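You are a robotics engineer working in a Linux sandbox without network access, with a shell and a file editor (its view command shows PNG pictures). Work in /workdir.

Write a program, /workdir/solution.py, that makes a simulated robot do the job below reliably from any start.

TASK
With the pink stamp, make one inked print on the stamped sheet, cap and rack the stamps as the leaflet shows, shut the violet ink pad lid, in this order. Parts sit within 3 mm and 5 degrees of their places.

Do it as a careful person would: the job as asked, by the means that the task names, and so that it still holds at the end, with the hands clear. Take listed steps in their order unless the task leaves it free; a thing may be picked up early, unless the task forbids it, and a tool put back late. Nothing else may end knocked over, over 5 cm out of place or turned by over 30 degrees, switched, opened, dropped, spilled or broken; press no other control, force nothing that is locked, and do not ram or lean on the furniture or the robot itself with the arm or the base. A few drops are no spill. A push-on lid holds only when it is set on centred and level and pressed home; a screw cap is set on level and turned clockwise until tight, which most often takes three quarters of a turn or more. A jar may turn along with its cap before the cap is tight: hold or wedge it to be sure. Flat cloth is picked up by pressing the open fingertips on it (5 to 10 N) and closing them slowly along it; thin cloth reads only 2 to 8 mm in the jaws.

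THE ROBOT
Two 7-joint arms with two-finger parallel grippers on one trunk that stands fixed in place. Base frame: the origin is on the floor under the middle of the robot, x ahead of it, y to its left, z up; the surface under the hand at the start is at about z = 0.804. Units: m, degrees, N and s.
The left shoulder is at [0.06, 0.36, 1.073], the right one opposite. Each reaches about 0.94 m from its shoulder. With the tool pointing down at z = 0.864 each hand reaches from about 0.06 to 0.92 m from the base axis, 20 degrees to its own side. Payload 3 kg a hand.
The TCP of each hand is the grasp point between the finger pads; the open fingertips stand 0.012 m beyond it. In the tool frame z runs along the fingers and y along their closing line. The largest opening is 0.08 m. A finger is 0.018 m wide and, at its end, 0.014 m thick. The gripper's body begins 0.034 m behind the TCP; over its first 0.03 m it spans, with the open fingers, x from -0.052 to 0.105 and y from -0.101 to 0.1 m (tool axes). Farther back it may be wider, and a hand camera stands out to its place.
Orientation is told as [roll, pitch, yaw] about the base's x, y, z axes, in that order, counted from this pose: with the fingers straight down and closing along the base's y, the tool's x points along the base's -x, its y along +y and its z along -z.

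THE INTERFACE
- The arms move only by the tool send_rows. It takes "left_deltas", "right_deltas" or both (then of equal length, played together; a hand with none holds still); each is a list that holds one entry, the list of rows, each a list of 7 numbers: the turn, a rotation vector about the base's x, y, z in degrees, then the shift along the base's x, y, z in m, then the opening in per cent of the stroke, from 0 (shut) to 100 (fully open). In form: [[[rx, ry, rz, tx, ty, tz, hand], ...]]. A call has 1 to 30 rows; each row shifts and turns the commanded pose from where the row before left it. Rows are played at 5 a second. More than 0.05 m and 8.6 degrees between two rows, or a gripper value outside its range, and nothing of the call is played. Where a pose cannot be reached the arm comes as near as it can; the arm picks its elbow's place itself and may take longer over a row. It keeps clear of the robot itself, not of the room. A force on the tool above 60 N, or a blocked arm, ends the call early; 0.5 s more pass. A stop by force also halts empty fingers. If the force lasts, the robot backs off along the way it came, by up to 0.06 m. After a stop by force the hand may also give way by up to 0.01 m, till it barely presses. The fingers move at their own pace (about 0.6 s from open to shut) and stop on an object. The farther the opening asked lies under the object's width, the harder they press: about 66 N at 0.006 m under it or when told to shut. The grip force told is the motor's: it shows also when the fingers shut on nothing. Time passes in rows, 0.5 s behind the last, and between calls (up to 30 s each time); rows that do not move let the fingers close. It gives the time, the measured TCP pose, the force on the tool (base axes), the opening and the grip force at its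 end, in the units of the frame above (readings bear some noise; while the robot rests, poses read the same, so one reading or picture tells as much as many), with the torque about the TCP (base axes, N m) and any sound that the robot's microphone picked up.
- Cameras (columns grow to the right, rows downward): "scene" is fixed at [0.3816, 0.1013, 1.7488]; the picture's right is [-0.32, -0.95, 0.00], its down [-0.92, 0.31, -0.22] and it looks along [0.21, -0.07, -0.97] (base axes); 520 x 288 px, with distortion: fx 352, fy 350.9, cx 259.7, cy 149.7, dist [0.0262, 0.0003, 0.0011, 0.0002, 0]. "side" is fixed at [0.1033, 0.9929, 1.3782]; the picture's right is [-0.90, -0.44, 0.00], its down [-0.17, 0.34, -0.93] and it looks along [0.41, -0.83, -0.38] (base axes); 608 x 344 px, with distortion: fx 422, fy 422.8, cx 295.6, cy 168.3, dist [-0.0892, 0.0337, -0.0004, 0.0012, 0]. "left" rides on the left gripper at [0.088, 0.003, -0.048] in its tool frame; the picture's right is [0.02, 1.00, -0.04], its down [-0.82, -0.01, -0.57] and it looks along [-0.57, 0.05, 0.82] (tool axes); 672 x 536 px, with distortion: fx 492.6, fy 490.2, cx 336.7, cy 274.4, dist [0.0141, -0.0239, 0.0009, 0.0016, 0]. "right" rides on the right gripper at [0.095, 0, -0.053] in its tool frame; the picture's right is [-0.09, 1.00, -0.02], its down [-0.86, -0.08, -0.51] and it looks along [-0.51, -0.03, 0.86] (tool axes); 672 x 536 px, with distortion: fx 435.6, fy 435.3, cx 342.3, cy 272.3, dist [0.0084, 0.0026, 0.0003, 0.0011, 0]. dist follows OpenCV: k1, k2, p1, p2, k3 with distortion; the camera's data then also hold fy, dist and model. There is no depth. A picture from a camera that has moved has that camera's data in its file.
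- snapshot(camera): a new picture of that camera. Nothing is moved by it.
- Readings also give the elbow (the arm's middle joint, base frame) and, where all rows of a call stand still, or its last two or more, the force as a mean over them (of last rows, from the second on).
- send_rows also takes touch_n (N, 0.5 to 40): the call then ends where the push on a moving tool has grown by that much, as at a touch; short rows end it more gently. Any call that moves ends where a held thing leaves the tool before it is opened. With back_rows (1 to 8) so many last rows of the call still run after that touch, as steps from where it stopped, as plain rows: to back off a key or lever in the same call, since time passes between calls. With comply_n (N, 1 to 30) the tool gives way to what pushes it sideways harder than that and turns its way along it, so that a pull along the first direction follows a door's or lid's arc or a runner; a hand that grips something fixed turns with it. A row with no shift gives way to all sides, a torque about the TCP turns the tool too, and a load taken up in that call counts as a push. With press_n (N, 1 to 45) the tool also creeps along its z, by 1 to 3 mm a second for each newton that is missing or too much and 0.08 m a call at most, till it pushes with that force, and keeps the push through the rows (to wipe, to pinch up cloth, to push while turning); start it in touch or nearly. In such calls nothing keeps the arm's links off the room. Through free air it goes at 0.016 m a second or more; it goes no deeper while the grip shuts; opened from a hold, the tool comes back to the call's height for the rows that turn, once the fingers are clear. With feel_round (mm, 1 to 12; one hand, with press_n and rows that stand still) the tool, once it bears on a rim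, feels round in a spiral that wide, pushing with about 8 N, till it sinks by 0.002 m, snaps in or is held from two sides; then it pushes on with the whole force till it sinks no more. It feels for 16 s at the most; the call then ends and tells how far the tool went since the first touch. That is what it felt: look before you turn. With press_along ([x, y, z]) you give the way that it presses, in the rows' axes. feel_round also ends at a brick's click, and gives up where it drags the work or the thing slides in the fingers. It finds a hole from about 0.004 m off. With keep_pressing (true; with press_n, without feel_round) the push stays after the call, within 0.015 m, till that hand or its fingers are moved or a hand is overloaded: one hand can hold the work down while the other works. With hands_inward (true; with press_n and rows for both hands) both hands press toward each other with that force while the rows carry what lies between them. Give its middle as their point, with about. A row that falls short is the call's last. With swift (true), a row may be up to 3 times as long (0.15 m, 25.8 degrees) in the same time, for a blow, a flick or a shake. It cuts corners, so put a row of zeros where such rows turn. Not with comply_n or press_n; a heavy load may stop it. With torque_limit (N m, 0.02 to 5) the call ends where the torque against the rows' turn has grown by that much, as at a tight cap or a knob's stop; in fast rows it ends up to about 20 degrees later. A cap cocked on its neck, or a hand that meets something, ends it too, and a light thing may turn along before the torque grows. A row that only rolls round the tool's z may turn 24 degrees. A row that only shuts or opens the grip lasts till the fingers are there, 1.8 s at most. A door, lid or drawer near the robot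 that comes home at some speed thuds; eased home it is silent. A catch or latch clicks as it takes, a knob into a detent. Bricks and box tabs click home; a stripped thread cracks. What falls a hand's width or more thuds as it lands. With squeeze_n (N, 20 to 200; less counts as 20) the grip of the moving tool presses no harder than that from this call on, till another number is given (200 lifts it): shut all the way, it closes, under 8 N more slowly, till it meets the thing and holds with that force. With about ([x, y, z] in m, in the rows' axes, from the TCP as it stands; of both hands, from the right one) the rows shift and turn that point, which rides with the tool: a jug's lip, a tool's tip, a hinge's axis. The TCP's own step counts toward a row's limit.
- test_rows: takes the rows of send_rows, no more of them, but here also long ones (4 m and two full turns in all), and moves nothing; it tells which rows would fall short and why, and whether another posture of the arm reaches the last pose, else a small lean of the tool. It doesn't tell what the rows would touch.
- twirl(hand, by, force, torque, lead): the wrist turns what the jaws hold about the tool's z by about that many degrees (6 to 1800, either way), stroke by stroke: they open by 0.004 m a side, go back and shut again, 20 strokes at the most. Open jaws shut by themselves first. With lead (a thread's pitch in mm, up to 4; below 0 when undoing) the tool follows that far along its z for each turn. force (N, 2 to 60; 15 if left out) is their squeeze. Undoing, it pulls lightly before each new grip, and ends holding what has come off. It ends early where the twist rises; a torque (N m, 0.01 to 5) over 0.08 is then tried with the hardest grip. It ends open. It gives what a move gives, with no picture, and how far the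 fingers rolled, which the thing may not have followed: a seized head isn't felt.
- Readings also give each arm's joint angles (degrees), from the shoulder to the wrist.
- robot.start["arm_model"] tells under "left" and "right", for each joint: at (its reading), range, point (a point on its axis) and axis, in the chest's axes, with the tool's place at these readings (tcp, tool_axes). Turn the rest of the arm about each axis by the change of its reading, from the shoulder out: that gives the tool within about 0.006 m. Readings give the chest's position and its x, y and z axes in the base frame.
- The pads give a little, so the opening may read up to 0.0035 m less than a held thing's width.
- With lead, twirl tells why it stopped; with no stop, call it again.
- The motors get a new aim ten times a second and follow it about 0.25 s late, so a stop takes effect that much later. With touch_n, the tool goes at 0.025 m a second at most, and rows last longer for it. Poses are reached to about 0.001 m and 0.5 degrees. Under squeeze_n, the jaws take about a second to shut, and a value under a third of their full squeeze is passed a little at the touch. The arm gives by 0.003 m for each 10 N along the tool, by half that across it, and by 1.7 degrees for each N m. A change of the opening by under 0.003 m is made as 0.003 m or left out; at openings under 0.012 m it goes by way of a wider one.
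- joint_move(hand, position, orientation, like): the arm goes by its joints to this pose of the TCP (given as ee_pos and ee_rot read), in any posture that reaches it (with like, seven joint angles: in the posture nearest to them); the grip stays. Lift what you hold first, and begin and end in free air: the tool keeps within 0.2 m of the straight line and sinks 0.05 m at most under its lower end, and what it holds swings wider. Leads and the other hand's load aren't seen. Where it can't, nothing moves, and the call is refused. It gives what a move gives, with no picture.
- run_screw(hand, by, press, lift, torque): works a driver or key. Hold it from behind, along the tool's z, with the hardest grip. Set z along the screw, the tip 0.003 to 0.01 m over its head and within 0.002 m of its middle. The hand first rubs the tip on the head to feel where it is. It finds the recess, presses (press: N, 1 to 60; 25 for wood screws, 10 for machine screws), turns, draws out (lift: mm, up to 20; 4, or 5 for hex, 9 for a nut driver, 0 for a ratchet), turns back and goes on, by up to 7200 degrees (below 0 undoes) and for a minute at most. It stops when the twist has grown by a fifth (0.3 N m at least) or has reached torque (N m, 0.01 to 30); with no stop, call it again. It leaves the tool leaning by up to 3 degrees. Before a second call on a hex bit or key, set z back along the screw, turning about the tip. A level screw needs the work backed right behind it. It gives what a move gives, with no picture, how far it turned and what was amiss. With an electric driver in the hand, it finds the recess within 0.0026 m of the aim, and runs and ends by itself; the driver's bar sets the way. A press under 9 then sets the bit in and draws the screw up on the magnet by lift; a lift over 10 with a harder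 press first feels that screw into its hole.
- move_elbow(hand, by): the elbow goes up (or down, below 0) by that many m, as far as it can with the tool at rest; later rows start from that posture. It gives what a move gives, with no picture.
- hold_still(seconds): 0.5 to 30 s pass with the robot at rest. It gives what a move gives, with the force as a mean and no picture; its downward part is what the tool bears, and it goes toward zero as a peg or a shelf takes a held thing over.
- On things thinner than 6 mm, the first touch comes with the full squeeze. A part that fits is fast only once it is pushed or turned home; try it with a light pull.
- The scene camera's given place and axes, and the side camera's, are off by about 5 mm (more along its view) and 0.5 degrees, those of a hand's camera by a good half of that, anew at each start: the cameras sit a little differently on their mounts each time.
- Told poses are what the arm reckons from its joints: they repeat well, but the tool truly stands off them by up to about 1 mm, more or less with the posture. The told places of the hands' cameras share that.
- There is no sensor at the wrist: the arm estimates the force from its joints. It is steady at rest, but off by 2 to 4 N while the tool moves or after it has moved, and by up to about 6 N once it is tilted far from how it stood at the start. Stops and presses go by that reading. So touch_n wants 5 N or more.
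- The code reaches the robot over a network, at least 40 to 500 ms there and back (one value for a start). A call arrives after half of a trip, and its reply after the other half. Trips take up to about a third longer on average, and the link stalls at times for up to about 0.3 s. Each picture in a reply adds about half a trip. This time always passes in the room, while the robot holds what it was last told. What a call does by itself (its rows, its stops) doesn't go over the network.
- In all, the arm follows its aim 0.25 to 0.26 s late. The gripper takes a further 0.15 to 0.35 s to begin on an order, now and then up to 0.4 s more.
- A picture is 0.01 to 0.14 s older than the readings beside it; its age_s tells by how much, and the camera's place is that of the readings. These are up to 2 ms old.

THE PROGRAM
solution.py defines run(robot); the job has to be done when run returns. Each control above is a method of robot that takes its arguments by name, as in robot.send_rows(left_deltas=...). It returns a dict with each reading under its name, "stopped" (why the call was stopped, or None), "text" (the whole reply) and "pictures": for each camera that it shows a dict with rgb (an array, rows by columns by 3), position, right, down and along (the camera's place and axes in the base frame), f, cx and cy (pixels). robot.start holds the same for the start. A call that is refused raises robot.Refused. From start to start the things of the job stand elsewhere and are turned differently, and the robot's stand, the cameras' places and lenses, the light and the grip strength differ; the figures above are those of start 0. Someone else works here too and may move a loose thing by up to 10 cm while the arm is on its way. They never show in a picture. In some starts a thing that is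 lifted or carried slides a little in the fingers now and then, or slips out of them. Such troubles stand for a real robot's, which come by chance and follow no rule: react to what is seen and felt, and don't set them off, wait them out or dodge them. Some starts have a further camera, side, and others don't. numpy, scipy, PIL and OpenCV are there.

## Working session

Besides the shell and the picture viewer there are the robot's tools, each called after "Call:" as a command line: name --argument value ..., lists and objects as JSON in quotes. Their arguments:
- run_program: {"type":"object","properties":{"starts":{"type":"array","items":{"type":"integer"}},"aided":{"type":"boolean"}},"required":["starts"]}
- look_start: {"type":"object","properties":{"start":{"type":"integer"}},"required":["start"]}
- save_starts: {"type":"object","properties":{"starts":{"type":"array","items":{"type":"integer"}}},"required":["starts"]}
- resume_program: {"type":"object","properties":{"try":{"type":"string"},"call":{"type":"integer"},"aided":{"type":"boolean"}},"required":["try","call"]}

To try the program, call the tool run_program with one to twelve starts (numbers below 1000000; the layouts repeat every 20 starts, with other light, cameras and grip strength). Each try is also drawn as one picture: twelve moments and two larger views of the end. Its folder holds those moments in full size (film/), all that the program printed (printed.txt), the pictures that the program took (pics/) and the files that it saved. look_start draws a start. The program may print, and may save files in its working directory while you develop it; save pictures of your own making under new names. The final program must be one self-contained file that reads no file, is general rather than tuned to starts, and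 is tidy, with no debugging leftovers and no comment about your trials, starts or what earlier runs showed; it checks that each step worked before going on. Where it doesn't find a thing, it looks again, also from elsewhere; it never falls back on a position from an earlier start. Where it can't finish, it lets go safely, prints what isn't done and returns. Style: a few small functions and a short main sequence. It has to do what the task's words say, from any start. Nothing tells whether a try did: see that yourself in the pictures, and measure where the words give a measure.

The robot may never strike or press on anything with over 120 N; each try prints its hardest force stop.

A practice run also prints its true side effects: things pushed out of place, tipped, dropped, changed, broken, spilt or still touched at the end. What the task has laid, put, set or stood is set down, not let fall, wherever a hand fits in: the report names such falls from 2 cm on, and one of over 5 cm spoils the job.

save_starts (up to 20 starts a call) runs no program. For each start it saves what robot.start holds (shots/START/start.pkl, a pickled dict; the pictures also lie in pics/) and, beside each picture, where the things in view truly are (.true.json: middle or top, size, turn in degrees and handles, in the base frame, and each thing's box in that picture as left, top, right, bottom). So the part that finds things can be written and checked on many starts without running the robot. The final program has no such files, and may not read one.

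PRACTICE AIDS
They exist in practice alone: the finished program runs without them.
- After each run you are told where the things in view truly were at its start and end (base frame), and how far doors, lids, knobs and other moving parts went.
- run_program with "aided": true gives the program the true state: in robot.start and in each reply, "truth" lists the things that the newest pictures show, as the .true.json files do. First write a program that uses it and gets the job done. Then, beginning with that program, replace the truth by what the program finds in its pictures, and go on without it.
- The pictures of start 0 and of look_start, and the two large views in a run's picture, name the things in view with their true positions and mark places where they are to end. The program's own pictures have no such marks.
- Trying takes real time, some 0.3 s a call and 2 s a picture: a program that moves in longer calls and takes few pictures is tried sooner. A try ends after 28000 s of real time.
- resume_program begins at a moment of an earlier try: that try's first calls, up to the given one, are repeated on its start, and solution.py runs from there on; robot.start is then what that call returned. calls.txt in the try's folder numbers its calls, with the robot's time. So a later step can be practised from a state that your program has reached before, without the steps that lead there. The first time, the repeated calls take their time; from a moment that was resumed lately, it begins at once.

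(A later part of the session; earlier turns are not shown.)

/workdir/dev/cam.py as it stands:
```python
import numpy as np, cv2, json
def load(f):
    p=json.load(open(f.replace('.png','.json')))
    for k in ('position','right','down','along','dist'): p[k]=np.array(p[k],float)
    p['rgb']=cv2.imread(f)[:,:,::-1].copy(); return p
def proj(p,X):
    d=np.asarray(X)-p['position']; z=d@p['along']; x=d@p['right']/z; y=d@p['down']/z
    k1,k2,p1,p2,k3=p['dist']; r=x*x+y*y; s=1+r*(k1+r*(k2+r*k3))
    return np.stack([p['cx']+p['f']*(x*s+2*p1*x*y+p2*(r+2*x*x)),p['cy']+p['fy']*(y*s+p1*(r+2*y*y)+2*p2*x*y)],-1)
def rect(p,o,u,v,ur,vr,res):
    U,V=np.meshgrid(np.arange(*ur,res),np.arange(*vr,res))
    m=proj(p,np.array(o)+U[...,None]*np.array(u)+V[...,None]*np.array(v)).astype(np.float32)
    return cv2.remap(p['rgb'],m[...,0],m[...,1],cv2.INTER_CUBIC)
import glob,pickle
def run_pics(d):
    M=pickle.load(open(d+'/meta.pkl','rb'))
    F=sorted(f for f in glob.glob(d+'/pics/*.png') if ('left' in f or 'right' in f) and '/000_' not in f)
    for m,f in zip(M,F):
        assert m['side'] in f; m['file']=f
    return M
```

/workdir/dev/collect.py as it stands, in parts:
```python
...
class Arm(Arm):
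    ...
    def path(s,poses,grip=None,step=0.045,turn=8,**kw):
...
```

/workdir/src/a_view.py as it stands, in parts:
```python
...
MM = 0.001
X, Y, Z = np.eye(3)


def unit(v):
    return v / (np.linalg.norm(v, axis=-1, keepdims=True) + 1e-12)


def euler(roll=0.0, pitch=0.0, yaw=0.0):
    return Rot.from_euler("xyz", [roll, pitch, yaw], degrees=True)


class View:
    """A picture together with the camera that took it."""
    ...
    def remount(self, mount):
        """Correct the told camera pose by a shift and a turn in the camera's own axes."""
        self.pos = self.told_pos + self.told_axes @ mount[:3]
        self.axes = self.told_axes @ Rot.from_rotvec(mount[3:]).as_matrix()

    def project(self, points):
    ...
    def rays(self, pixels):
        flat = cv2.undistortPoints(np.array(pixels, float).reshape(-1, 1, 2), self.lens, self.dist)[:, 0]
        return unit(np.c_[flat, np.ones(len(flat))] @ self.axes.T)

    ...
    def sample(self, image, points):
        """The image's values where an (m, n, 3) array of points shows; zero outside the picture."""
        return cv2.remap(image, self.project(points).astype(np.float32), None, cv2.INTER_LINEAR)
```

View /workdir/v/a.png

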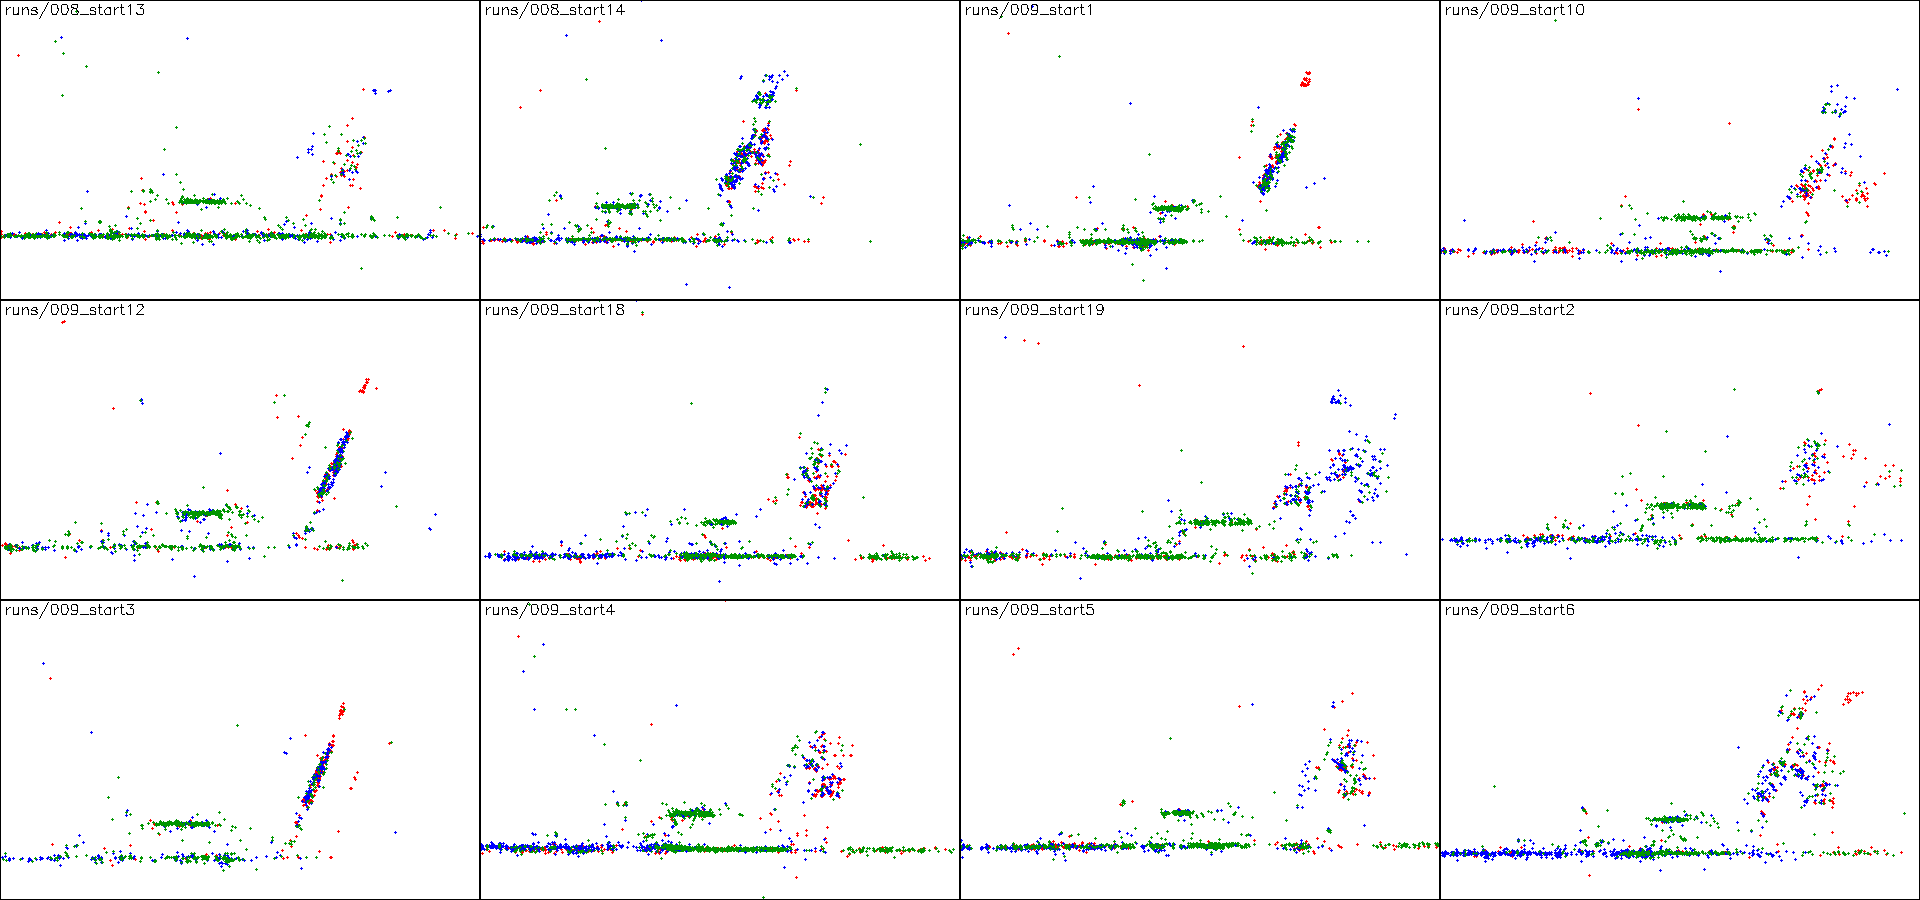

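```bash
cd /workdir && python - <<'E'
import json,glob,collections
S=collections.defaultdict(collections.Counter)
for f in glob.glob('shots/*/pics/000_scene.true.json'):
    for t in json.load(open(f))['things']:
        if 'size' in t: S[t['name']][tuple(t['size'])]+=1
for k,v in S.items(): print(k,dict(v))
E
cat > src/b_cal.py <<'E'


# ---------------------------------------------------------------- camera mounts, table, leaflet

def level_grid(low, high, step, z):
    """An (m, n, 3) array of points at height z; rows run along x and columns along y."""
    x, y = np.meshgrid(np.arange(low[0], high[0], step), np.arange(low[1], high[1], step), indexing="ij")
    return np.dstack([x, y, np.full(x.shape, z)])


def features(view):
    """SIFT features of the picture and of its plan view, as camera-frame rays and descriptors."""
    sift = cv2.SIFT_create(1500, contrastThreshold=0.008, enable_precise_upscale=True)
    grey = (255 * np.sqrt(view.rgb.mean(2) / 255)).astype(np.uint8)
    keys, described = sift.detectAndCompute(grey, None)
    step = 0.7 * MM
    plan = view.sample(grey, level_grid(*DESK, step, NOMINAL_TOP))
    inside = cv2.erode((plan > 0).astype(np.uint8), np.ones((15, 15)))
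    plan_keys, plan_described = sift.detectAndCompute(plan, inside)
    spots = np.array([(*k.pt[::-1], 0) for k in plan_keys]) * step + [*DESK[0], NOMINAL_TOP]
    pixels = np.r_[[k.pt for k in keys], view.project(spots)]
    return view.rays(pixels) @ view.axes, np.r_[described, plan_described]


def crossing(a, rays_a, b, rays_b):
    """Where pairs of rays meet, by how much they miss, and the sine of their angle."""
    rays_a, rays_b, base = rays_a @ a.axes.T, rays_b @ b.axes.T, b.pos - a.pos
    normal = np.cross(rays_a, rays_b)
    sine = np.linalg.norm(normal, axis=1) + 1e-9
    reach = (np.cross(base, rays_b) * normal).sum(1) / sine ** 2
    return a.pos + rays_a * reach[:, None], normal @ base / sine, sine


def matched_rays(views):
    pairs = []
    for (a, (rays_a, keys_a)), (b, (rays_b, keys_b)) in itertools.combinations(
            [(view, features(view)) for view in views], 2):
        good = [m for m, rival in cv2.BFMatcher().knnMatch(keys_a, keys_b, k=2)
                if m.distance < 0.78 * rival.distance]
        rays_a, rays_b = rays_a[[m.queryIdx for m in good]], rays_b[[m.trainIdx for m in good]]
        points, miss, sine = crossing(a, rays_a, b, rays_b)
        sane = (abs(miss) < 15 * MM) & (sine > 0.15) & (abs(points[:, 2] - NOMINAL_TOP - 0.05) < 0.09)
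        pairs.append((a, rays_a[sane], b, rays_b[sane]))
    return pairs


def calibrate(views):
    """From one hand's pictures: the error of its camera's mount, the table's height, and 3-D points."""
    pairs = matched_rays(views)

    def triangulate(mount):
        for view in views:
            view.remount(mount)
        return [np.concatenate(column) for column in zip(*(crossing(*pair) for pair in pairs))]

    def residuals(x, flat):
        points, miss, sine = triangulate(x[:6])
        errors = np.r_[miss, flat * sine * (points[:, 2] - x[6])] / (0.7 * MM)
        return np.r_[0.4 * np.sign(errors) * np.sqrt(np.log1p(errors ** 2)), x[:3] / 0.003, x[3:6] / 0.005]

    x = least_squares(residuals, np.r_[np.zeros(6), NOMINAL_TOP], x_scale=MM, args=(0,)).x
    points, miss, _ = triangulate(x[:6])
    heights = points[(abs(miss) < MM) & (points[:, 2] < NOMINAL_TOP + 0.025), 2]
    x[6] = np.percentile(heights, 15)
    x = least_squares(residuals, x, x_scale=MM, args=(1,)).x
    points, miss, _ = triangulate(x[:6])
    return x[:6], x[6], points[abs(miss) < MM]


def leaflet_plane(points, top):
    """The sloping face that rises behind the work, as (normal toward the robot, offset)."""
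    raised = points[points[:, 2] > top + 0.032]
    best, plane = 15, (-X, -DESK[1][0])
    for trio in RANDOM.choice(raised, (600, 3)) if len(raised) > best else []:
        normal = unit(np.cross(trio[1] - trio[0], trio[2] - trio[0]))
        near = raised[abs((raised - trio[0]) @ normal) < 2 * MM]
        if abs(normal[0]) > 0.5 and len(near) > best:
            normal = np.linalg.svd(near - near.mean(0), full_matrices=False)[2][2]
            normal *= -np.sign(normal[0])
            best, plane = len(near), (normal, near.mean(0) @ normal)
    return plane
E
python - <<'E'
s=open('/workdir/src/a_view.py').read()
s=s.replace("X, Y, Z = np.eye(3)\n","""X, Y, Z = np.eye(3)
RANDOM = np.random.default_rng(0)
NOMINAL_TOP = 0.80                          # rough table height, only to aim the first pictures
DESK = ((0.30, -0.65), (1.00, 0.50))        # the searched area: lowest and highest x, y
""")
open('/workdir/src/a_view.py','w').write(s)
E
cat > dev/build.py <<'E'
import glob,sys
open(sys.argv[1] if len(sys.argv)>1 else '/workdir/dev/sol.py','w').write(''.join(open(f).read() for f in sorted(glob.glob('/workdir/src/*.py'))))
E
cat > dev/t_cal.py <<'E'
import sys,glob,time;sys.path[:0]=['dev']
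from cam import *
from sol import *
out={}
for d in sorted(glob.glob('runs/00[89]*')):
    M=run_pics(d);PP=[]
    for side in('right','left'):
        S=[m for m in M if m['tag']=='survey' and m['side']==side]
        z0=S[-1]['truth']['wooden stamp stand']['foot_top_z'][0]
        V=[View(load(m['file'])) for m in S];t0=time.time()
        x,z,P=calibrate(V);out[d,side]=x,z;PP.append(P)
        print(d[-7:],side[0],np.round(x[:3]*1e3,1),np.round(np.degrees(x[3:6]),2),'dz %.1f'%((z-z0)*1e3),len(P),'%.1fs'%(time.time()-t0))
    n,o=out[d,'leaf']=leaflet_plane(np.concatenate(PP),z);print('   leaf',n.round(2),round((o-n[2]*z)/n[0],3))
pickle.dump(out,open('dev/cal.pkl','wb'))
E
python dev/build.py && python dev/t_cal.py
```

```text
pink stamp {(0.024, 0.024, 0.032): 20}
wooden stamp stand {(0.156, 0.072, 0.024): 20}
teal stamp {(0.024, 0.024, 0.032): 20}
cream stamp {(0.024, 0.024, 0.032): 20}
pink stamp cap {(0.026, 0.026, 0.01): 20}
teal stamp cap {(0.026, 0.026, 0.01): 20}
cream stamp cap {(0.026, 0.026, 0.01): 20}
violet ink pad {(0.088, 0.057, 0.01): 20}
red ink pad {(0.088, 0.057, 0.01): 17}
stamp stand leaflet {(0.412, 0.189, 0.26): 2, (0.403, 0.185, 0.255): 1, (0.417, 0.191, 0.263): 1, (0.392, 0.18, 0.247): 1, (0.419, 0.192, 0.265): 1, (0.397, 0.182, 0.251): 1, (0.399, 0.183, 0.252): 1, (0.409, 0.187, 0.258): 1, (0.389, 0.179, 0.246): 1, (0.401, 0.184, 0.253): 2, (0.398, 0.183, 0.251): 1, (0.394, 0.181, 0.249): 1}
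desk lamp {(0.17, 0.374, 0.456): 1}
start13 r [3.5 0.1 4. ] [ 0.07  0.02 -0.19] dz 1.4 995 3.4s
start13 l [-0.2  2.2 -1. ] [-0.1  -0.23 -0.16] dz 0.5 1359 3.1s
   leaf [-0.83  0.25  0.5 ] 0.855
start14 r [-0.7 -0.9  2.2] [ 0.1  -0.01  0.1 ] dz 0.7 1246 3.2s
start14 l [-5.2 -1.8 -3.4] [ 0.07  0.47 -0.34] dz 1.0 1757 3.5s
   leaf [-0.86 -0.13  0.5 ] 0.732
_start1 r [-0.4 -0.4 -3.5] [-0.11  0.14 -0.08] dz -0.4 1487 3.4s
_start1 l [-1.7  2.2  2.2] [-0.12 -0.29  0.01] dz -0.9 1519 3.1s
   leaf [-0.86  0.05  0.5 ] 0.781
start10 r [ 2.2 -2.8  0.4] [-0.31  0.2  -0.16] dz 0.5 859 3.4s
start10 l [ 0.5 -0.3  4. ] [-0.    0.1  -0.05] dz 0.2 1062 3.2s
   leaf [-0.84 -0.2   0.5 ] 0.847
start12 r [ 3.2 -2.7  0.1] [ 0.13 -0.09 -0.06] dz 1.6 827 3.4s
start12 l [-1.9 -0.7  4.6] [-0.19  0.15  0.13] dz 1.3 1114 3.1s
   leaf [-0.87  0.03  0.5 ] 0.802
start18 r [ 3.5  0.3 -3. ] [ 0.19  0.13 -0.19] dz 0.7 998 3.3s
start18 l [0.3 2.7 4.5] [-0.3   0.12 -0.39] dz 1.6 1341 3.4s
   leaf [-0.85 -0.15  0.5 ] 0.815
start19 r [ 0.5 -0.6  1.9] [-0.03 -0.07  0.41] dz -0.6 823 3.2s
start19 l [-1.4 -0.4  3.2] [0.03 0.11 0.13] dz 0.4 1078 3.2s
   leaf [-0.83  0.26  0.5 ] 0.845
_start2 r [ 1.2 -3.7  0.6] [-0.13  0.1   0.17] dz 0.9 500 3.4s
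_start2 l [-0.5  1.4 -0.2] [-0.24  0.09 -0.27] dz -0.7 986 3.2s
   leaf [-0.83 -0.27  0.5 ] 0.854
_start3 r [2.7 2.1 6. ] [-0.42  0.07  0.07] dz 1.3 561 3.5s
_start3 l [ 0.2  0.1 -2.4] [-0.02 -0.13  0.04] dz -0.2 856 3.2s
   leaf [-0.87 -0.02  0.5 ] 0.784
_start4 r [ 2.3 -2.8  4.6] [0.18 0.3  0.1 ] dz -1.5 1647 3.5s
_start4 l [-3.3  0.6  5. ] [-0.72  0.03  0.06] dz 0.1 1425 3.2s
   leaf [-0.84 -0.19  0.51] 0.82
_start5 r [ 0.9  1.4 -2.9] [-0.03 -0.11 -0.06] dz 2.4 1001 3.4s
_start5 l [-0.7  2.  -0.9] [ 0.32  0.01 -0.14] dz 0.9 1412 3.2s
   leaf [-0.84 -0.2   0.51] 0.861
_start6 r [-0.3  0.3  2.5] [ 0.01 -0.02 -0.47] dz 0.6 641 3.4s
_start6 l [ 0.6 -0.1  0.7] [-0.24  0.   -0.03] dz 0.1 1824 3.3s
   leaf [-0.84 -0.21  0.5 ] 0.829
```

```bash
cd /workdir && cat > src/c_fit.py <<'E'


# ---------------------------------------------------------------- wire models fitted to edges

def log_colour(rgb, blur):
    """Per pixel: log brightness, log red over green and log blue over green."""
    red, green, blue = cv2.split(np.log(cv2.GaussianBlur(rgb.astype(np.float32), (0, 0), blur) + 8))
    return np.dstack([(red + green + blue) / 3, red - green, blue - green])


def edge_maps(view):
    """The picture's edges as doubled-angle vectors, one map for each of BLURS."""
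    if not hasattr(view, "edges"):
        colour = log_colour(view.rgb, 0.8)
        dx, dy = cv2.Scharr(colour, -1, 1, 0) / 32, cv2.Scharr(colour, -1, 0, 1) / 32
        doubled = np.dstack([(dx * dx - dy * dy).sum(2), (2 * dx * dy).sum(2)])
        strength = np.sqrt(np.linalg.norm(doubled, axis=2)) + 1e-6
        doubled /= (strength * (0.012 + 1.6 * cv2.GaussianBlur(strength, (0, 0), 2.5)))[..., None]
        view.edges = [cv2.GaussianBlur(doubled, (0, 0), blur) for blur in BLURS]
    return view.edges


def edge_support(view, points, tangents, level=0):
    """How well an edge of the picture runs along each tangent, for (poses, points, 3) arrays."""
    pixels = view.project(points)
    du, dv = np.moveaxis(view.project(points + 0.3 * MM * tangents) - pixels, -1, 0)
    edges = cv2.remap(edge_maps(view)[level], pixels.astype(np.float32), None, cv2.INTER_LINEAR)
    return (edges[..., 0] * (dv * dv - du * du) - 2 * edges[..., 1] * du * dv) / (du * du + dv * dv + 1e-9)


def fit(views, wire, pose, shifts, turns=(), rounds=12):
    """Move a pose (position, rotation) till its wire model lies on the pictures' edges.

    shifts and turns are vectors that give the directions and ranges of the search.
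    Returns the pose and its mean edge support."""
    moves = np.array([[*v, 0, 0, 0] for v in shifts] + [[0, 0, 0, *v] for v in turns])
    mean, spread = np.zeros(len(moves)), np.eye(len(moves))
    place, rot = pose
    for count in [900] + [220] * rounds + [1]:
        trials = mean + RANDOM.standard_normal((count, len(moves))) @ np.linalg.cholesky(spread).T
        trials[0] = mean
        steps = trials @ moves
        places, rots = place + steps[:, :3], Rot.from_rotvec(steps[:, 3:], degrees=True) * rot
        back, support = rots.inv().as_matrix(), []
        for view in views:
            points, tangents = wire(view, (places[0], rots[0]))
            points = points @ back + places[:, None]
            scatter = view.project(points[:30]).std(0).mean()
            support.append(edge_support(view, points, tangents @ back, np.searchsorted(BLURS[1:], scatter / 3)))
        score = np.concatenate(support, 1).mean(1)
        best = trials[np.argsort(0.002 * (trials ** 2).sum(1) - score)[:20]]
        spread = 0.25 * spread + 0.75 * (best - best.mean(0)).T @ (best - best.mean(0)) / len(best)
        mean = best[:8].mean(0)
    return (places[0], rots[0]), score[0]


def circle(radius, centre, count=40):
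    angle = np.linspace(0, 2 * np.pi, count, endpoint=False)[:, None]
    spoke = np.cos(angle) * X + np.sin(angle) * Y
    return centre + radius * spoke, np.cross(Z, spoke)


def line(start, end, gap=1.5):
    count = max(2, int(np.linalg.norm(end - start) / gap))
    points = start + (np.arange(count)[:, None] + 0.5) / count * (end - start)
    return points, np.tile(unit(end - start), (count, 1))


def rectangle(width, depth, centre, gap=4):
    corners = centre + np.array([[1, 1, 0], [-1, 1, 0], [-1, -1, 0], [1, -1, 0]]) * [width / 2, depth / 2, 0]
    return [line(corners[i - 1], corners[i], gap) for i in range(4)]


def joined(curves):
    """Curves drawn in millimetres as one wire model in metres."""
    points, tangents = map(np.concatenate, zip(*curves))
    return points * MM, tangents


class Turned:
    """Wire model of a round part, from its sections (height, outer and inner radius in mm) bottom to top.

    Its origin is the middle of its height."""

    def __init__(self, *sections):
        heights, self.outer, self.inner = np.array(sections, float).T
        self.levels = np.r_[0, np.cumsum(heights)] - heights.sum() / 2
        self.half, self.radius = self.levels[-1] * MM, self.outer.max() * MM
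        self.rings = []
        outer = np.r_[0, self.outer, 0]
        for level, below, above in zip(self.levels, outer, outer[1:]):
            self.rings += [circle(r, level * Z, int(3.5 * r)) for r in {below, above} if r and below != above]
        self.rings += [circle(self.inner[i], self.levels[i] * Z, 30) for i in (0, -1) if self.inner[i]]

    def solid(self, points):
        height, radius = points[..., 2] / MM, np.hypot(points[..., 0], points[..., 1]) / MM
        section = np.searchsorted(self.levels[1:-1], height)
        return (abs(height) < self.levels[-1]) & (radius < self.outer[section] - 0.1) & (radius >= self.inner[section])

    def __call__(self, view, pose):
        place, rot = pose
        eye = rot.inv().apply(view.pos - place)
        side = unit(np.cross(Z, eye))
        limbs = [line(sign * r * side + low * Z, sign * r * side + high * Z)
                 for low, high, r in zip(self.levels, self.levels[1:], self.outer) for sign in (1, -1)]
        points, tangents = joined(self.rings + limbs)
        sight = points + unit(eye - points) * np.geomspace(0.5 * MM, 40 * MM, 28)[:, None, None]
        seen = ~self.solid(sight).any(0)
        return points[seen], tangents[seen]


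BLURS = (0.5, 1.2, 2.5, 5.0)
KNOB = [(5, 12, 0), (14, 6.5, 0), (4, 8.5, 4.5)]
STAMP = Turned((3, 9.7, 0), (6, 10.6, 0), *KNOB)
CAP = Turned((8.5, 13, 11), (1.9, 13, 0))
CAPPED = Turned((11, 13, 0), *KNOB)
E
cat > dev/ds.py <<'E'
import sys,glob,time;sys.path[:0]=['/workdir/dev']
from cam import *
from sol import *
import sol
CAL=pickle.load(open('/workdir/dev/cal.pkl','rb'))
RUNS=sorted(glob.glob('runs/00[89]*'))
def data(runs=RUNS):
    for d in runs:
        M=run_pics(d)
        for m in M:
            m['d']=d;m['z0']=M[9]['truth']['wooden stamp stand']['foot_top_z'][0];m['top']=CAL[d,m['side']][1]
        yield d,M
def V(m): return View(load(m['file']),CAL[m['d'],m['side']][0])
def tcp(m,side=None):
    s=side or m['side'];return np.array(m['read'][s+'_ee_pos']),euler(*m['read'][s+'_ee_rot'])
def draw(v,items,size=280,rad=None,text='',gamma=.7):
    P=[v.project(p[0]+p[1].apply(w(v,p)[0])) for w,p in items];A=np.concatenate(P)
    c=(A.max(0)+A.min(0))/2;rad=rad or (A.max(0)-A.min(0)).max()*.65;k=size/2/rad
    im=cv2.warpAffine(v.rgb[:,:,::-1].copy(),np.array([[k,0,size/2-k*c[0]],[0,k,size/2-k*c[1]]]),(size,size),flags=cv2.INTER_CUBIC)
    im=(255*(im/255.)**gamma).astype(np.uint8)
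    for q in (A-c)*k+size/2: cv2.circle(im,(int(q[0]*16),int(q[1]*16)),14,(0,0,255),-1,cv2.LINE_AA,4)
    cv2.putText(im,text,(3,13),0,.42,(0,255,255));return im
def sheet(ims,cols,out='v/a.png'):
    ims=list(ims)
    while len(ims)%cols: ims.append(ims[0]*0)
    cv2.imwrite(out,np.vstack([np.hstack(ims[i:i+cols]) for i in range(0,len(ims),cols)]))
E
cat > dev/t_prof.py <<'E'
from ds import *
ims=[];out=[]
for d,M in data():
    for a,b in zip(M,M[1:]):
        if a['tag'].startswith('above') and b['tag'].startswith('near'):
            n=a['tag'][6:];t=b['truth'][n];c=np.array(t['centre'])
            w=CAP if 'cap' in n else STAMP
            if w is STAMP and c[2]-a['z0']>.0175: w=CAPPED;c[2]-=.0015
            vs=[V(a),V(b)];t0=time.time()
            p,s=fit(vs,w,(c+RANDOM.normal(0,.002,3)*[1,1,0],euler()),np.diag([.003,.003,.0015]))
            print(d[-7:],a['side'][0],n,np.round((p[0]-c)*1e3,1),round(s,2),'%.2f'%(time.time()-t0))
            out.append((a,b,[STAMP,CAP,CAPPED].index(w),p,s))
            ims.append(draw(vs[1],[(w,p)],320,text=d[-7:]+' %.2f'%s))
sheet(ims[:24],6);pickle.dump(out,open('dev/prof.pkl','wb'))
E
python dev/build.py && python dev/t_prof.py
```

```text
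start13 r pink stamp [-1.2  0.9  2.4] 0.66 0.23
start13 l pink stamp cap [-0.7  0.  -1. ] 0.9 0.12
start13 r teal stamp [-1.2  0.5  2.3] 0.66 0.20
start13 l teal stamp cap [-0.9 -0.2 -0.3] 0.91 0.12
start13 r cream stamp [-1.9  0.7  2.6] 0.64 0.19
start13 l cream stamp cap [-0.9 -0.5 -0.5] 0.93 0.12
start14 r pink stamp [-1.6  0.9  2.2] 0.62 0.20
start14 l pink stamp cap [-0.9 -0.4  0.3] 0.89 0.12
start14 l teal stamp [-2.3 -1.2  2.7] 0.65 0.20
start14 r teal stamp cap [-1.4  0.5  1.2] 0.89 0.12
start14 r cream stamp [-2.4  0.8  2.4] 0.65 0.20
start14 l cream stamp cap [-1.4 -0.4  1.1] 0.93 0.12
_start1 r pink stamp [-3.2 -0.3  1.1] 0.62 0.21
_start1 l pink stamp cap [-1.2  0.7 -1.2] 0.89 0.12
_start1 l pink stamp [-1.7  0.3 -0.2] 0.64 0.22
_start1 l teal stamp [-2.4  0.2  0.7] 0.61 0.20
_start1 r teal stamp cap [-1.2 -1.  -0.4] 0.85 0.12
_start1 r cream stamp [-3.  -0.6  1. ] 0.61 0.21
_start1 l cream stamp cap [-1.8  0.2 -0.6] 0.91 0.12
start10 r pink stamp [-2.2 -2.1  2.1] 0.62 0.20
start10 l pink stamp cap [ 0.1  0.6 -0. ] 0.96 0.12
start10 l pink stamp [-1.1  0.   0.6] 0.67 0.21
start10 r teal stamp [-1.6 -1.4  2.2] 0.62 0.20
start10 l teal stamp cap [-0.2 -0.1 -0.1] 0.96 0.12
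start10 r cream stamp [-2.2 -1.4  2. ] 0.62 0.19
start10 l cream stamp cap [-0.2  0.5 -0. ] 0.99 0.12
start12 r pink stamp [-2.6  1.6  2.7] 0.63 0.20
start12 l pink stamp cap [-0.1 -0.2  1.2] 0.81 0.13
start12 l pink stamp [-1.3  0.1  2.9] 0.61 0.22
start12 l teal stamp [ 5.7  3.3 -1.8] 0.06 0.23
start12 l teal stamp [-4.1  0.2  0.9] 0.05 0.20
start12 l teal stamp [3.  7.6 0.1] 0.07 0.24
start18 r pink stamp [-2.1  0.1  2. ] 0.63 0.21
start18 l pink stamp cap [0.3 0.1 0.6] 0.95 0.24
start19 r pink stamp [-1.9  0.5  1.2] 0.68 0.22
start19 l pink stamp cap [-0.3  1.5  0.9] 0.92 0.13
start19 l pink stamp [-1.1  2.9  2.1] 0.63 0.21
start19 l teal stamp [-2.7  2.1  2.6] 0.65 0.21
start19 r teal stamp cap [-1.3  0.1 -0. ] 0.91 0.11
start19 r cream stamp [-1.4  0.8  1.1] 0.67 0.20
start19 l cream stamp cap [-0.4  1.9  0.7] 0.92 0.12
_start2 r pink stamp [-1.9 -0.7  2.7] 0.61 0.21
_start2 l pink stamp cap [-0.9  0.3 -1. ] 0.95 0.12
_start2 l pink stamp cap [-0.4  0.5 -1.2] 0.7 0.12
_start2 l pink stamp cap [-0.   0.9 -1.8] 0.73 0.12
_start3 r pink stamp [-2.   1.9  1.2] 0.57 0.21
_start3 l pink stamp cap [ 0.8  0.2 -0.4] 0.87 0.12
_start3 r teal stamp [1.4 8.3 0.7] 0.31 0.19
_start3 r teal stamp [-1.9  2.7  0.9] 0.36 0.20
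_start3 l teal stamp cap [ 0.5 -0.3 -0.7] 0.87 0.12
_start3 r cream stamp [-2.5  3.   1.5] 0.56 0.20
_start3 l cream stamp cap [ 0.2 -0.5 -0.8] 0.88 0.12
_start4 r pink stamp [-2.5  0.1  0.2] 0.64 0.20
_start4 l pink stamp cap [ 0.   1.3 -0.3] 0.96 0.21
_start4 l pink stamp [-0.8  0.7  0.6] 0.69 0.20
_start4 l teal stamp [-1.9  0.7  1. ] 0.66 0.22
_start4 r teal stamp cap [-1.1  0.2 -0.7] 0.9 0.12
_start4 l cream stamp [-1.6  0.6  0.6] 0.68 0.20
_start4 r cream stamp cap [ 0.2  0.6 -1.3] 0.91 0.14
_start5 r pink stamp [-1.6  0.2  3.7] 0.63 0.22
_start5 l pink stamp cap [-0.1 -0.6  0.7] 0.89 0.12
_start5 l pink stamp [-1.  -0.5  2.7] 0.68 0.23
_start5 l teal stamp [-1.5 -0.9  2.2] 0.64 0.21
_start5 r teal stamp cap [-0.4 -0.4  2.9] 0.94 0.13
_start5 l cream stamp [-1.  -0.4  2.3] 0.67 0.22
_start5 r cream stamp cap [-0.6 -0.5  2.9] 1.01 0.13
_start6 r pink stamp [-2.1 -0.5  1.9] 0.63 0.21
_start6 l pink stamp cap [-0.5 -0.2  0.5] 0.98 0.13
_start6 l pink stamp [-1.2 -0.2  2.2] 0.72 0.23
_start6 l teal stamp [-2.3 -0.9  2.3] 0.68 0.21
_start6 r teal stamp cap [-0.2 -0.9  0.9] 0.9 0.12
_start6 l cream stamp [-0.9 -0.1  1.6] 0.67 0.21
_start6 r cream stamp cap [ 0.2 -0.2  0.4] 0.9 0.13
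```

View /workdir/v/a.png

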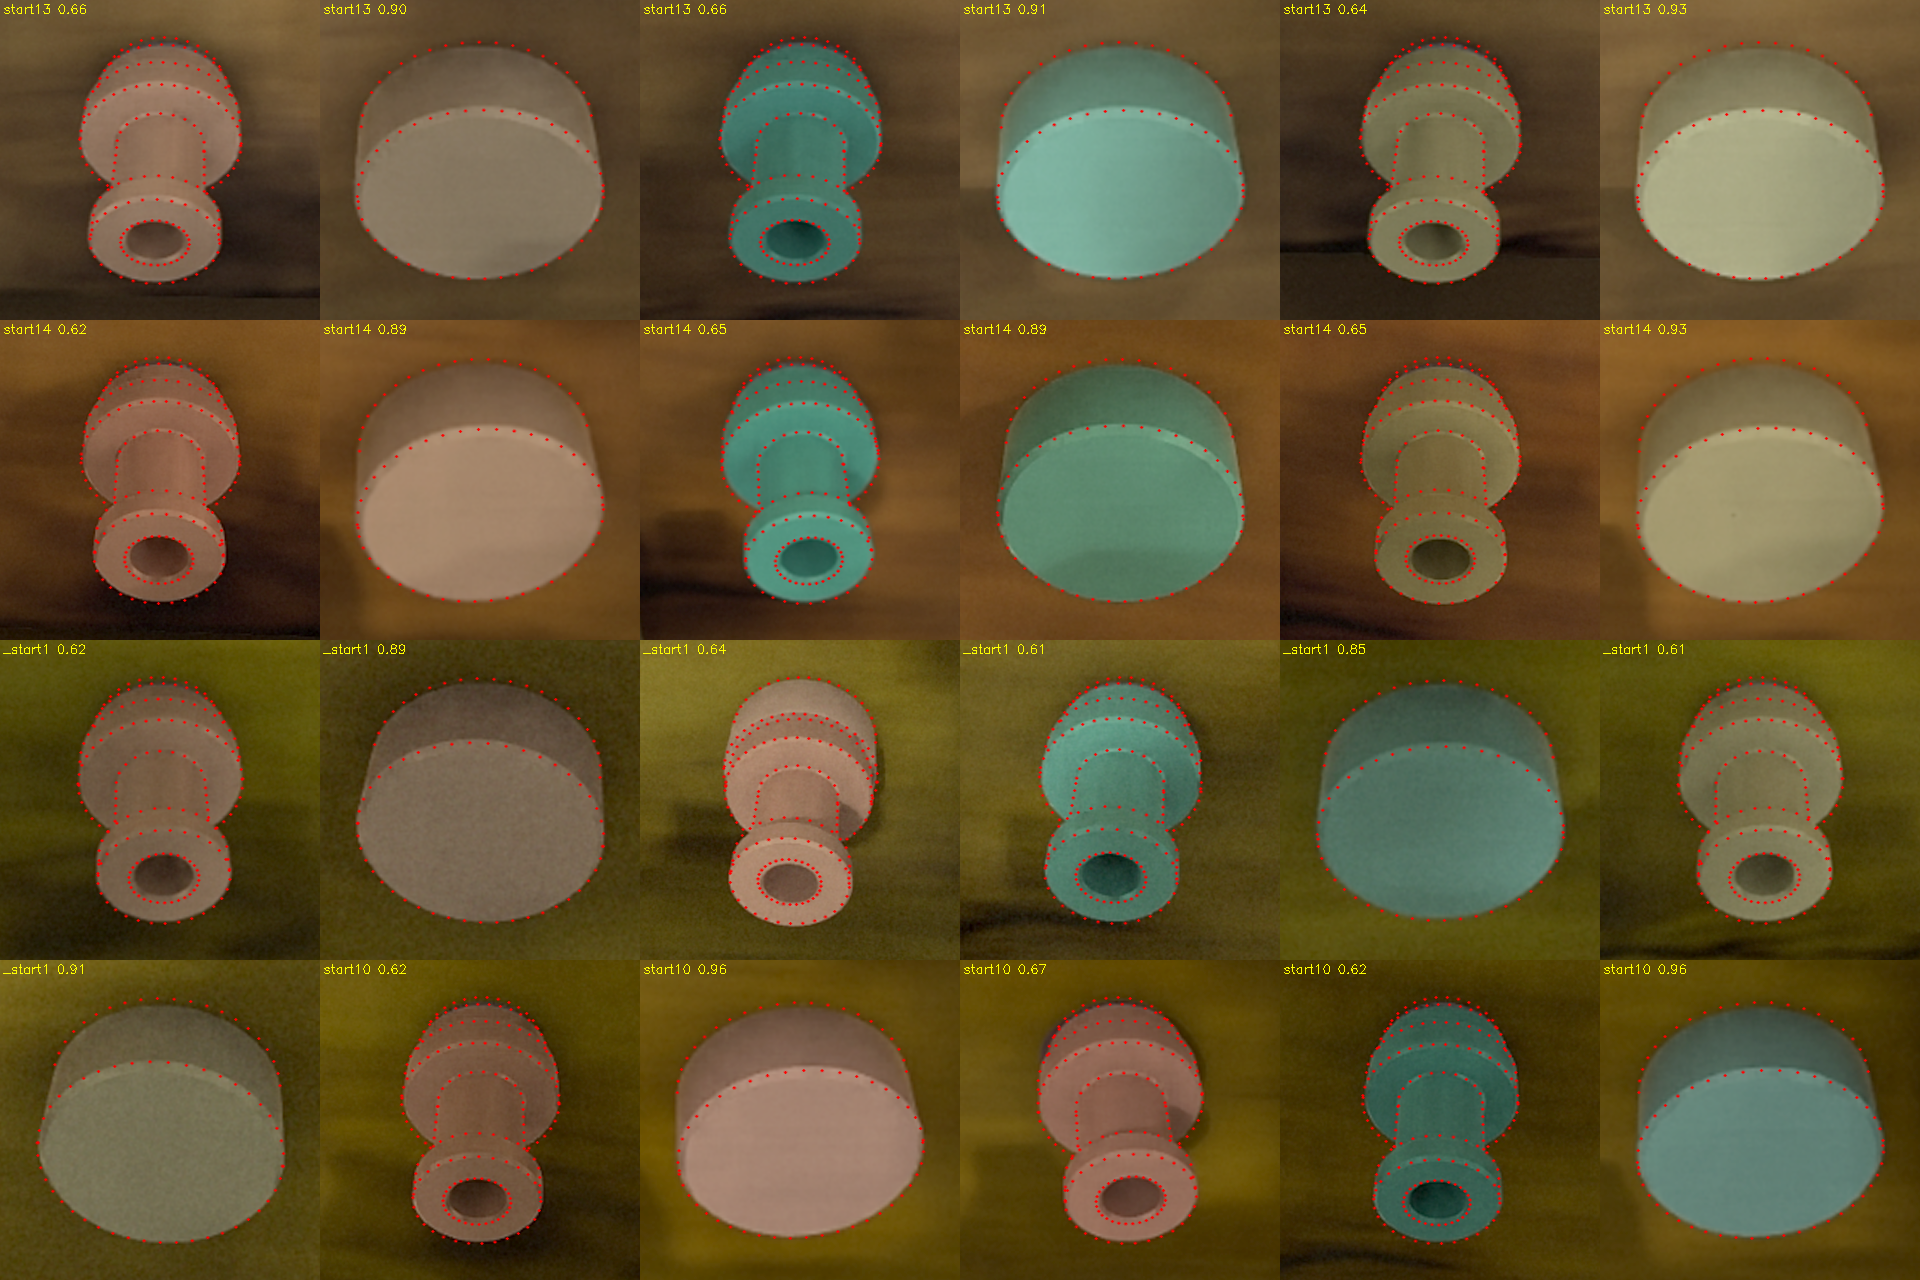

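```bash
cd /workdir && cat > dev/t_mate.py <<'E'
from ds import *
ims=[];out=[]
for d,M in data():
    for a,b in zip(M,M[1:]):
        if a['tag'].startswith('mate') and b['tag'].startswith('mate'):
            col=a['tag'][5:];vs=[V(a),V(b)];R=[];txt=''
            for m,w,n,dz in((a,STAMP,col+' stamp',.016),(b,CAP,col+' stamp cap',.008)):
                p,q=tcp(b,m['side']);ax=q.as_matrix().T
                pose,s=fit(vs,w,(p-ax[2]*dz,q),ax*[[.002],[.001],[.002]],ax[:2]*[[1.5],[3]])
                txt+=' %s %s %.2f |'%(np.round(q.inv().apply(pose[0]-p)*1e3,1),np.round((q.inv()*pose[1]).as_rotvec(degrees=True)[:2],1),s);R.append((w,pose))
                out.append((a,b,[STAMP,CAP].index(w),pose,s))
            T=b['truth'];dt=np.subtract(T[col+' stamp cap']['centre'],T[col+' stamp']['centre'])
            print(d[-7:],a['side'][0],col[:4],txt,np.round((R[1][1][0]-R[0][1][0]-dt)*1e3,1))
            ims+=[draw(v,R,320,text=d[-7:]) for v in vs]
sheet(ims[:24],6);pickle.dump(out,open('dev/mate.pkl','wb'))
E
python dev/t_mate.py
```

```text
start13 r pink  [  0.1   0.1 -15.7] [0.5 0.7] 0.50 | [ 1.9  0.1 -9.5] [-0.5  1.2] 0.64 | [-0.9 -0.5 -0.8]
start13 r teal  [  0.1   0.1 -15.5] [0.2 2.5] 0.51 | [ 0.3 -0.3 -8.2] [-1.5  1.6] 0.71 | [ 0.2 -0.4 -0.1]
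start13 r crea  [  0.4   0.2 -17.7] [0.3 1.1] 0.49 | [ 0.3  0.1 -9.6] [-1.8  1.5] 0.70 | [-0.1 -1.1 -0.6]
start14 r pink  [ -0.    0.3 -18.1] [0.1 1.8] 0.42 | [-1.  -0.2 -7.7] [-0.6  1.2] 0.65 | [-0.3  0.4  0.1]
start14 l teal  [  0.9   0.1 -15.6] [-0.4  3.4] 0.45 | [-1.3  1.1 -7.8] [0.9 3.4] 0.51 | [ 0.   0.4 -0.3]
start14 r crea  [  0.7   0.  -15.9] [-0.3  0.9] 0.39 | [ 0.1 -0.3 -9.1] [-0.1  1.9] 0.68 | [0.2 0.  0.4]
_start1 r pink  [ -1.7  -0.5 -15.9] [ 2.1 -0.7] 0.40 | [ 0.9 -0.3 -8. ] [-0.3 -0.8] 0.41 | [ 1.4  2.8 -0.3]
_start1 l teal  [ -1.7   0.5 -14.7] [-0.6 -0.9] 0.42 | [ 1.2 -1.2 -9.3] [2.  0.5] 0.64 | [-1.   1.4 -0.3]
_start1 r crea  [ -0.9  -1.  -17.7] [0.5 2.2] 0.39 | [-0.5  1.  -9.7] [ 1.4 -0.3] 0.43 | [-1.6 -2.4 -0.6]
start10 r pink  [ -0.8  -1.1 -16.3] [-0.9  1.9] 0.45 | [ 1.2  0.2 -9. ] [-0.2  1.4] 0.71 | [-0.6  0.2  0. ]
start10 r teal  [  1.9  -0.4 -14.8] [0.9 0.4] 0.40 | [ 1.3  0.3 -9.4] [-0.2  1.3] 0.77 | [ 0.4 -0.6 -0.2]
start10 r crea  [ -0.4  -0.9 -16.4] [0.5 1.5] 0.44 | [-0.6  0.6 -8.5] [0.1 0.9] 0.78 | [-0.3 -1.  -0.2]
start12 r pink  [ -0.1   0.5 -14.5] [-1.   1.6] 0.43 | [-1.1  0.  -7. ] [-0.4  2. ] 0.52 | [ 0.3  1.1 -0.5]
start18 r pink  [  0.3   0.2 -15.4] [-0.3  2.3] 0.46 | [ 1.4 -0.5 -6.9] [-0.1  2. ] 0.69 | [0.9 0.1 0.4]
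start19 r pink  [  1.5  -0.5 -18.6] [-0.1  2.1] 0.49 | [-0.4 -0.3 -7.4] [-0.1  1.3] 0.66 | [ 1.   0.1 -0.2]
start19 l teal  [  0.5  -0.3 -16.7] [0.  2.5] 0.45 | [-0.4 -0.5 -9.1] [0.4 2.4] 0.55 | [-0.8 -1.6 -0.2]
start19 r crea  [  1.8  -0.6 -17.2] [-0.9  1.2] 0.45 | [ 3.  -0.2 -8.5] [-0.5 -1.7] 0.67 | [-1.1  0.   0.4]
_start3 r pink  [ -0.2   0.  -15.9] [-1.7  1. ] 0.46 | [ 1.8  1.  -6.9] [ 0.6 -1.5] 0.56 | [-0.8 -0.2 -0.5]
_start3 r teal  [ -0.8  -1.  -18.9] [ 0.2 -2. ] 0.14 | [ 0.7  0.5 -8.4] [-0.6  0.7] 0.62 | [ 73.9 140.5  12.1]
_start3 r crea  [ -0.9   0.1 -16.3] [-0.9  1.5] 0.43 | [ 0.6 -0.4 -8.3] [-1.2  1.6] 0.54 | [ 51.5 -65.1  10. ]
_start4 r pink  [ -0.1  -0.  -15.7] [-0.2  1.4] 0.41 | [ 1.   0.1 -8.9] [-1.1  2.1] 0.67 | [-0.1 -0.3  0.3]
_start4 l teal  [ -0.9   0.2 -16.4] [-0.3  2.3] 0.48 | [ 0.9  0.6 -9. ] [ 1.4 -0.1] 0.64 | [-0.2  0.3 -0.2]
_start4 l crea  [ -1.1   0.1 -15.4] [0.2 1.1] 0.45 | [ 0.7  0.3 -9.1] [ 1.2 -0.3] 0.61 | [ 0.4 -0.2  0.1]
_start5 r pink  [  0.4  -1.1 -16.3] [-0.9  4.1] 0.45 | [-0.8 -0.8 -7.5] [-0.4 -0.2] 0.64 | [-0.2 -0.8  0.6]
_start5 l teal  [  1.6  -0.8 -16. ] [1.2 5. ] 0.44 | [ 1.3 -0.4 -6.9] [1.2 2. ] 0.54 | [-1.1  0.2 -0.8]
_start5 l crea  [ -0.1  -0.6 -15.2] [1.9 4.6] 0.41 | [ 1.1 -0.4 -7.1] [0.6 2.2] 0.53 | [-1.7  0.7 -1.6]
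_start6 r pink  [  0.4  -0.  -17. ] [-0.9  4.2] 0.44 | [-1.5 -0.7 -7.9] [-0.1  0.3] 0.54 | [ 0.9  0.2 -0.5]
_start6 l teal  [ -0.7   0.6 -15.1] [0.2 0.6] 0.51 | [ 1.6  0.1 -8.5] [-0.   1.3] 0.72 | [-0.8 -0.8 -0.4]
_start6 l crea  [  1.1   0.4 -15.8] [0.5 0.4] 0.49 | [ 1.5  0.3 -8.9] [0.6 1.3] 0.73 | [0.1 0.3 0.2]
```

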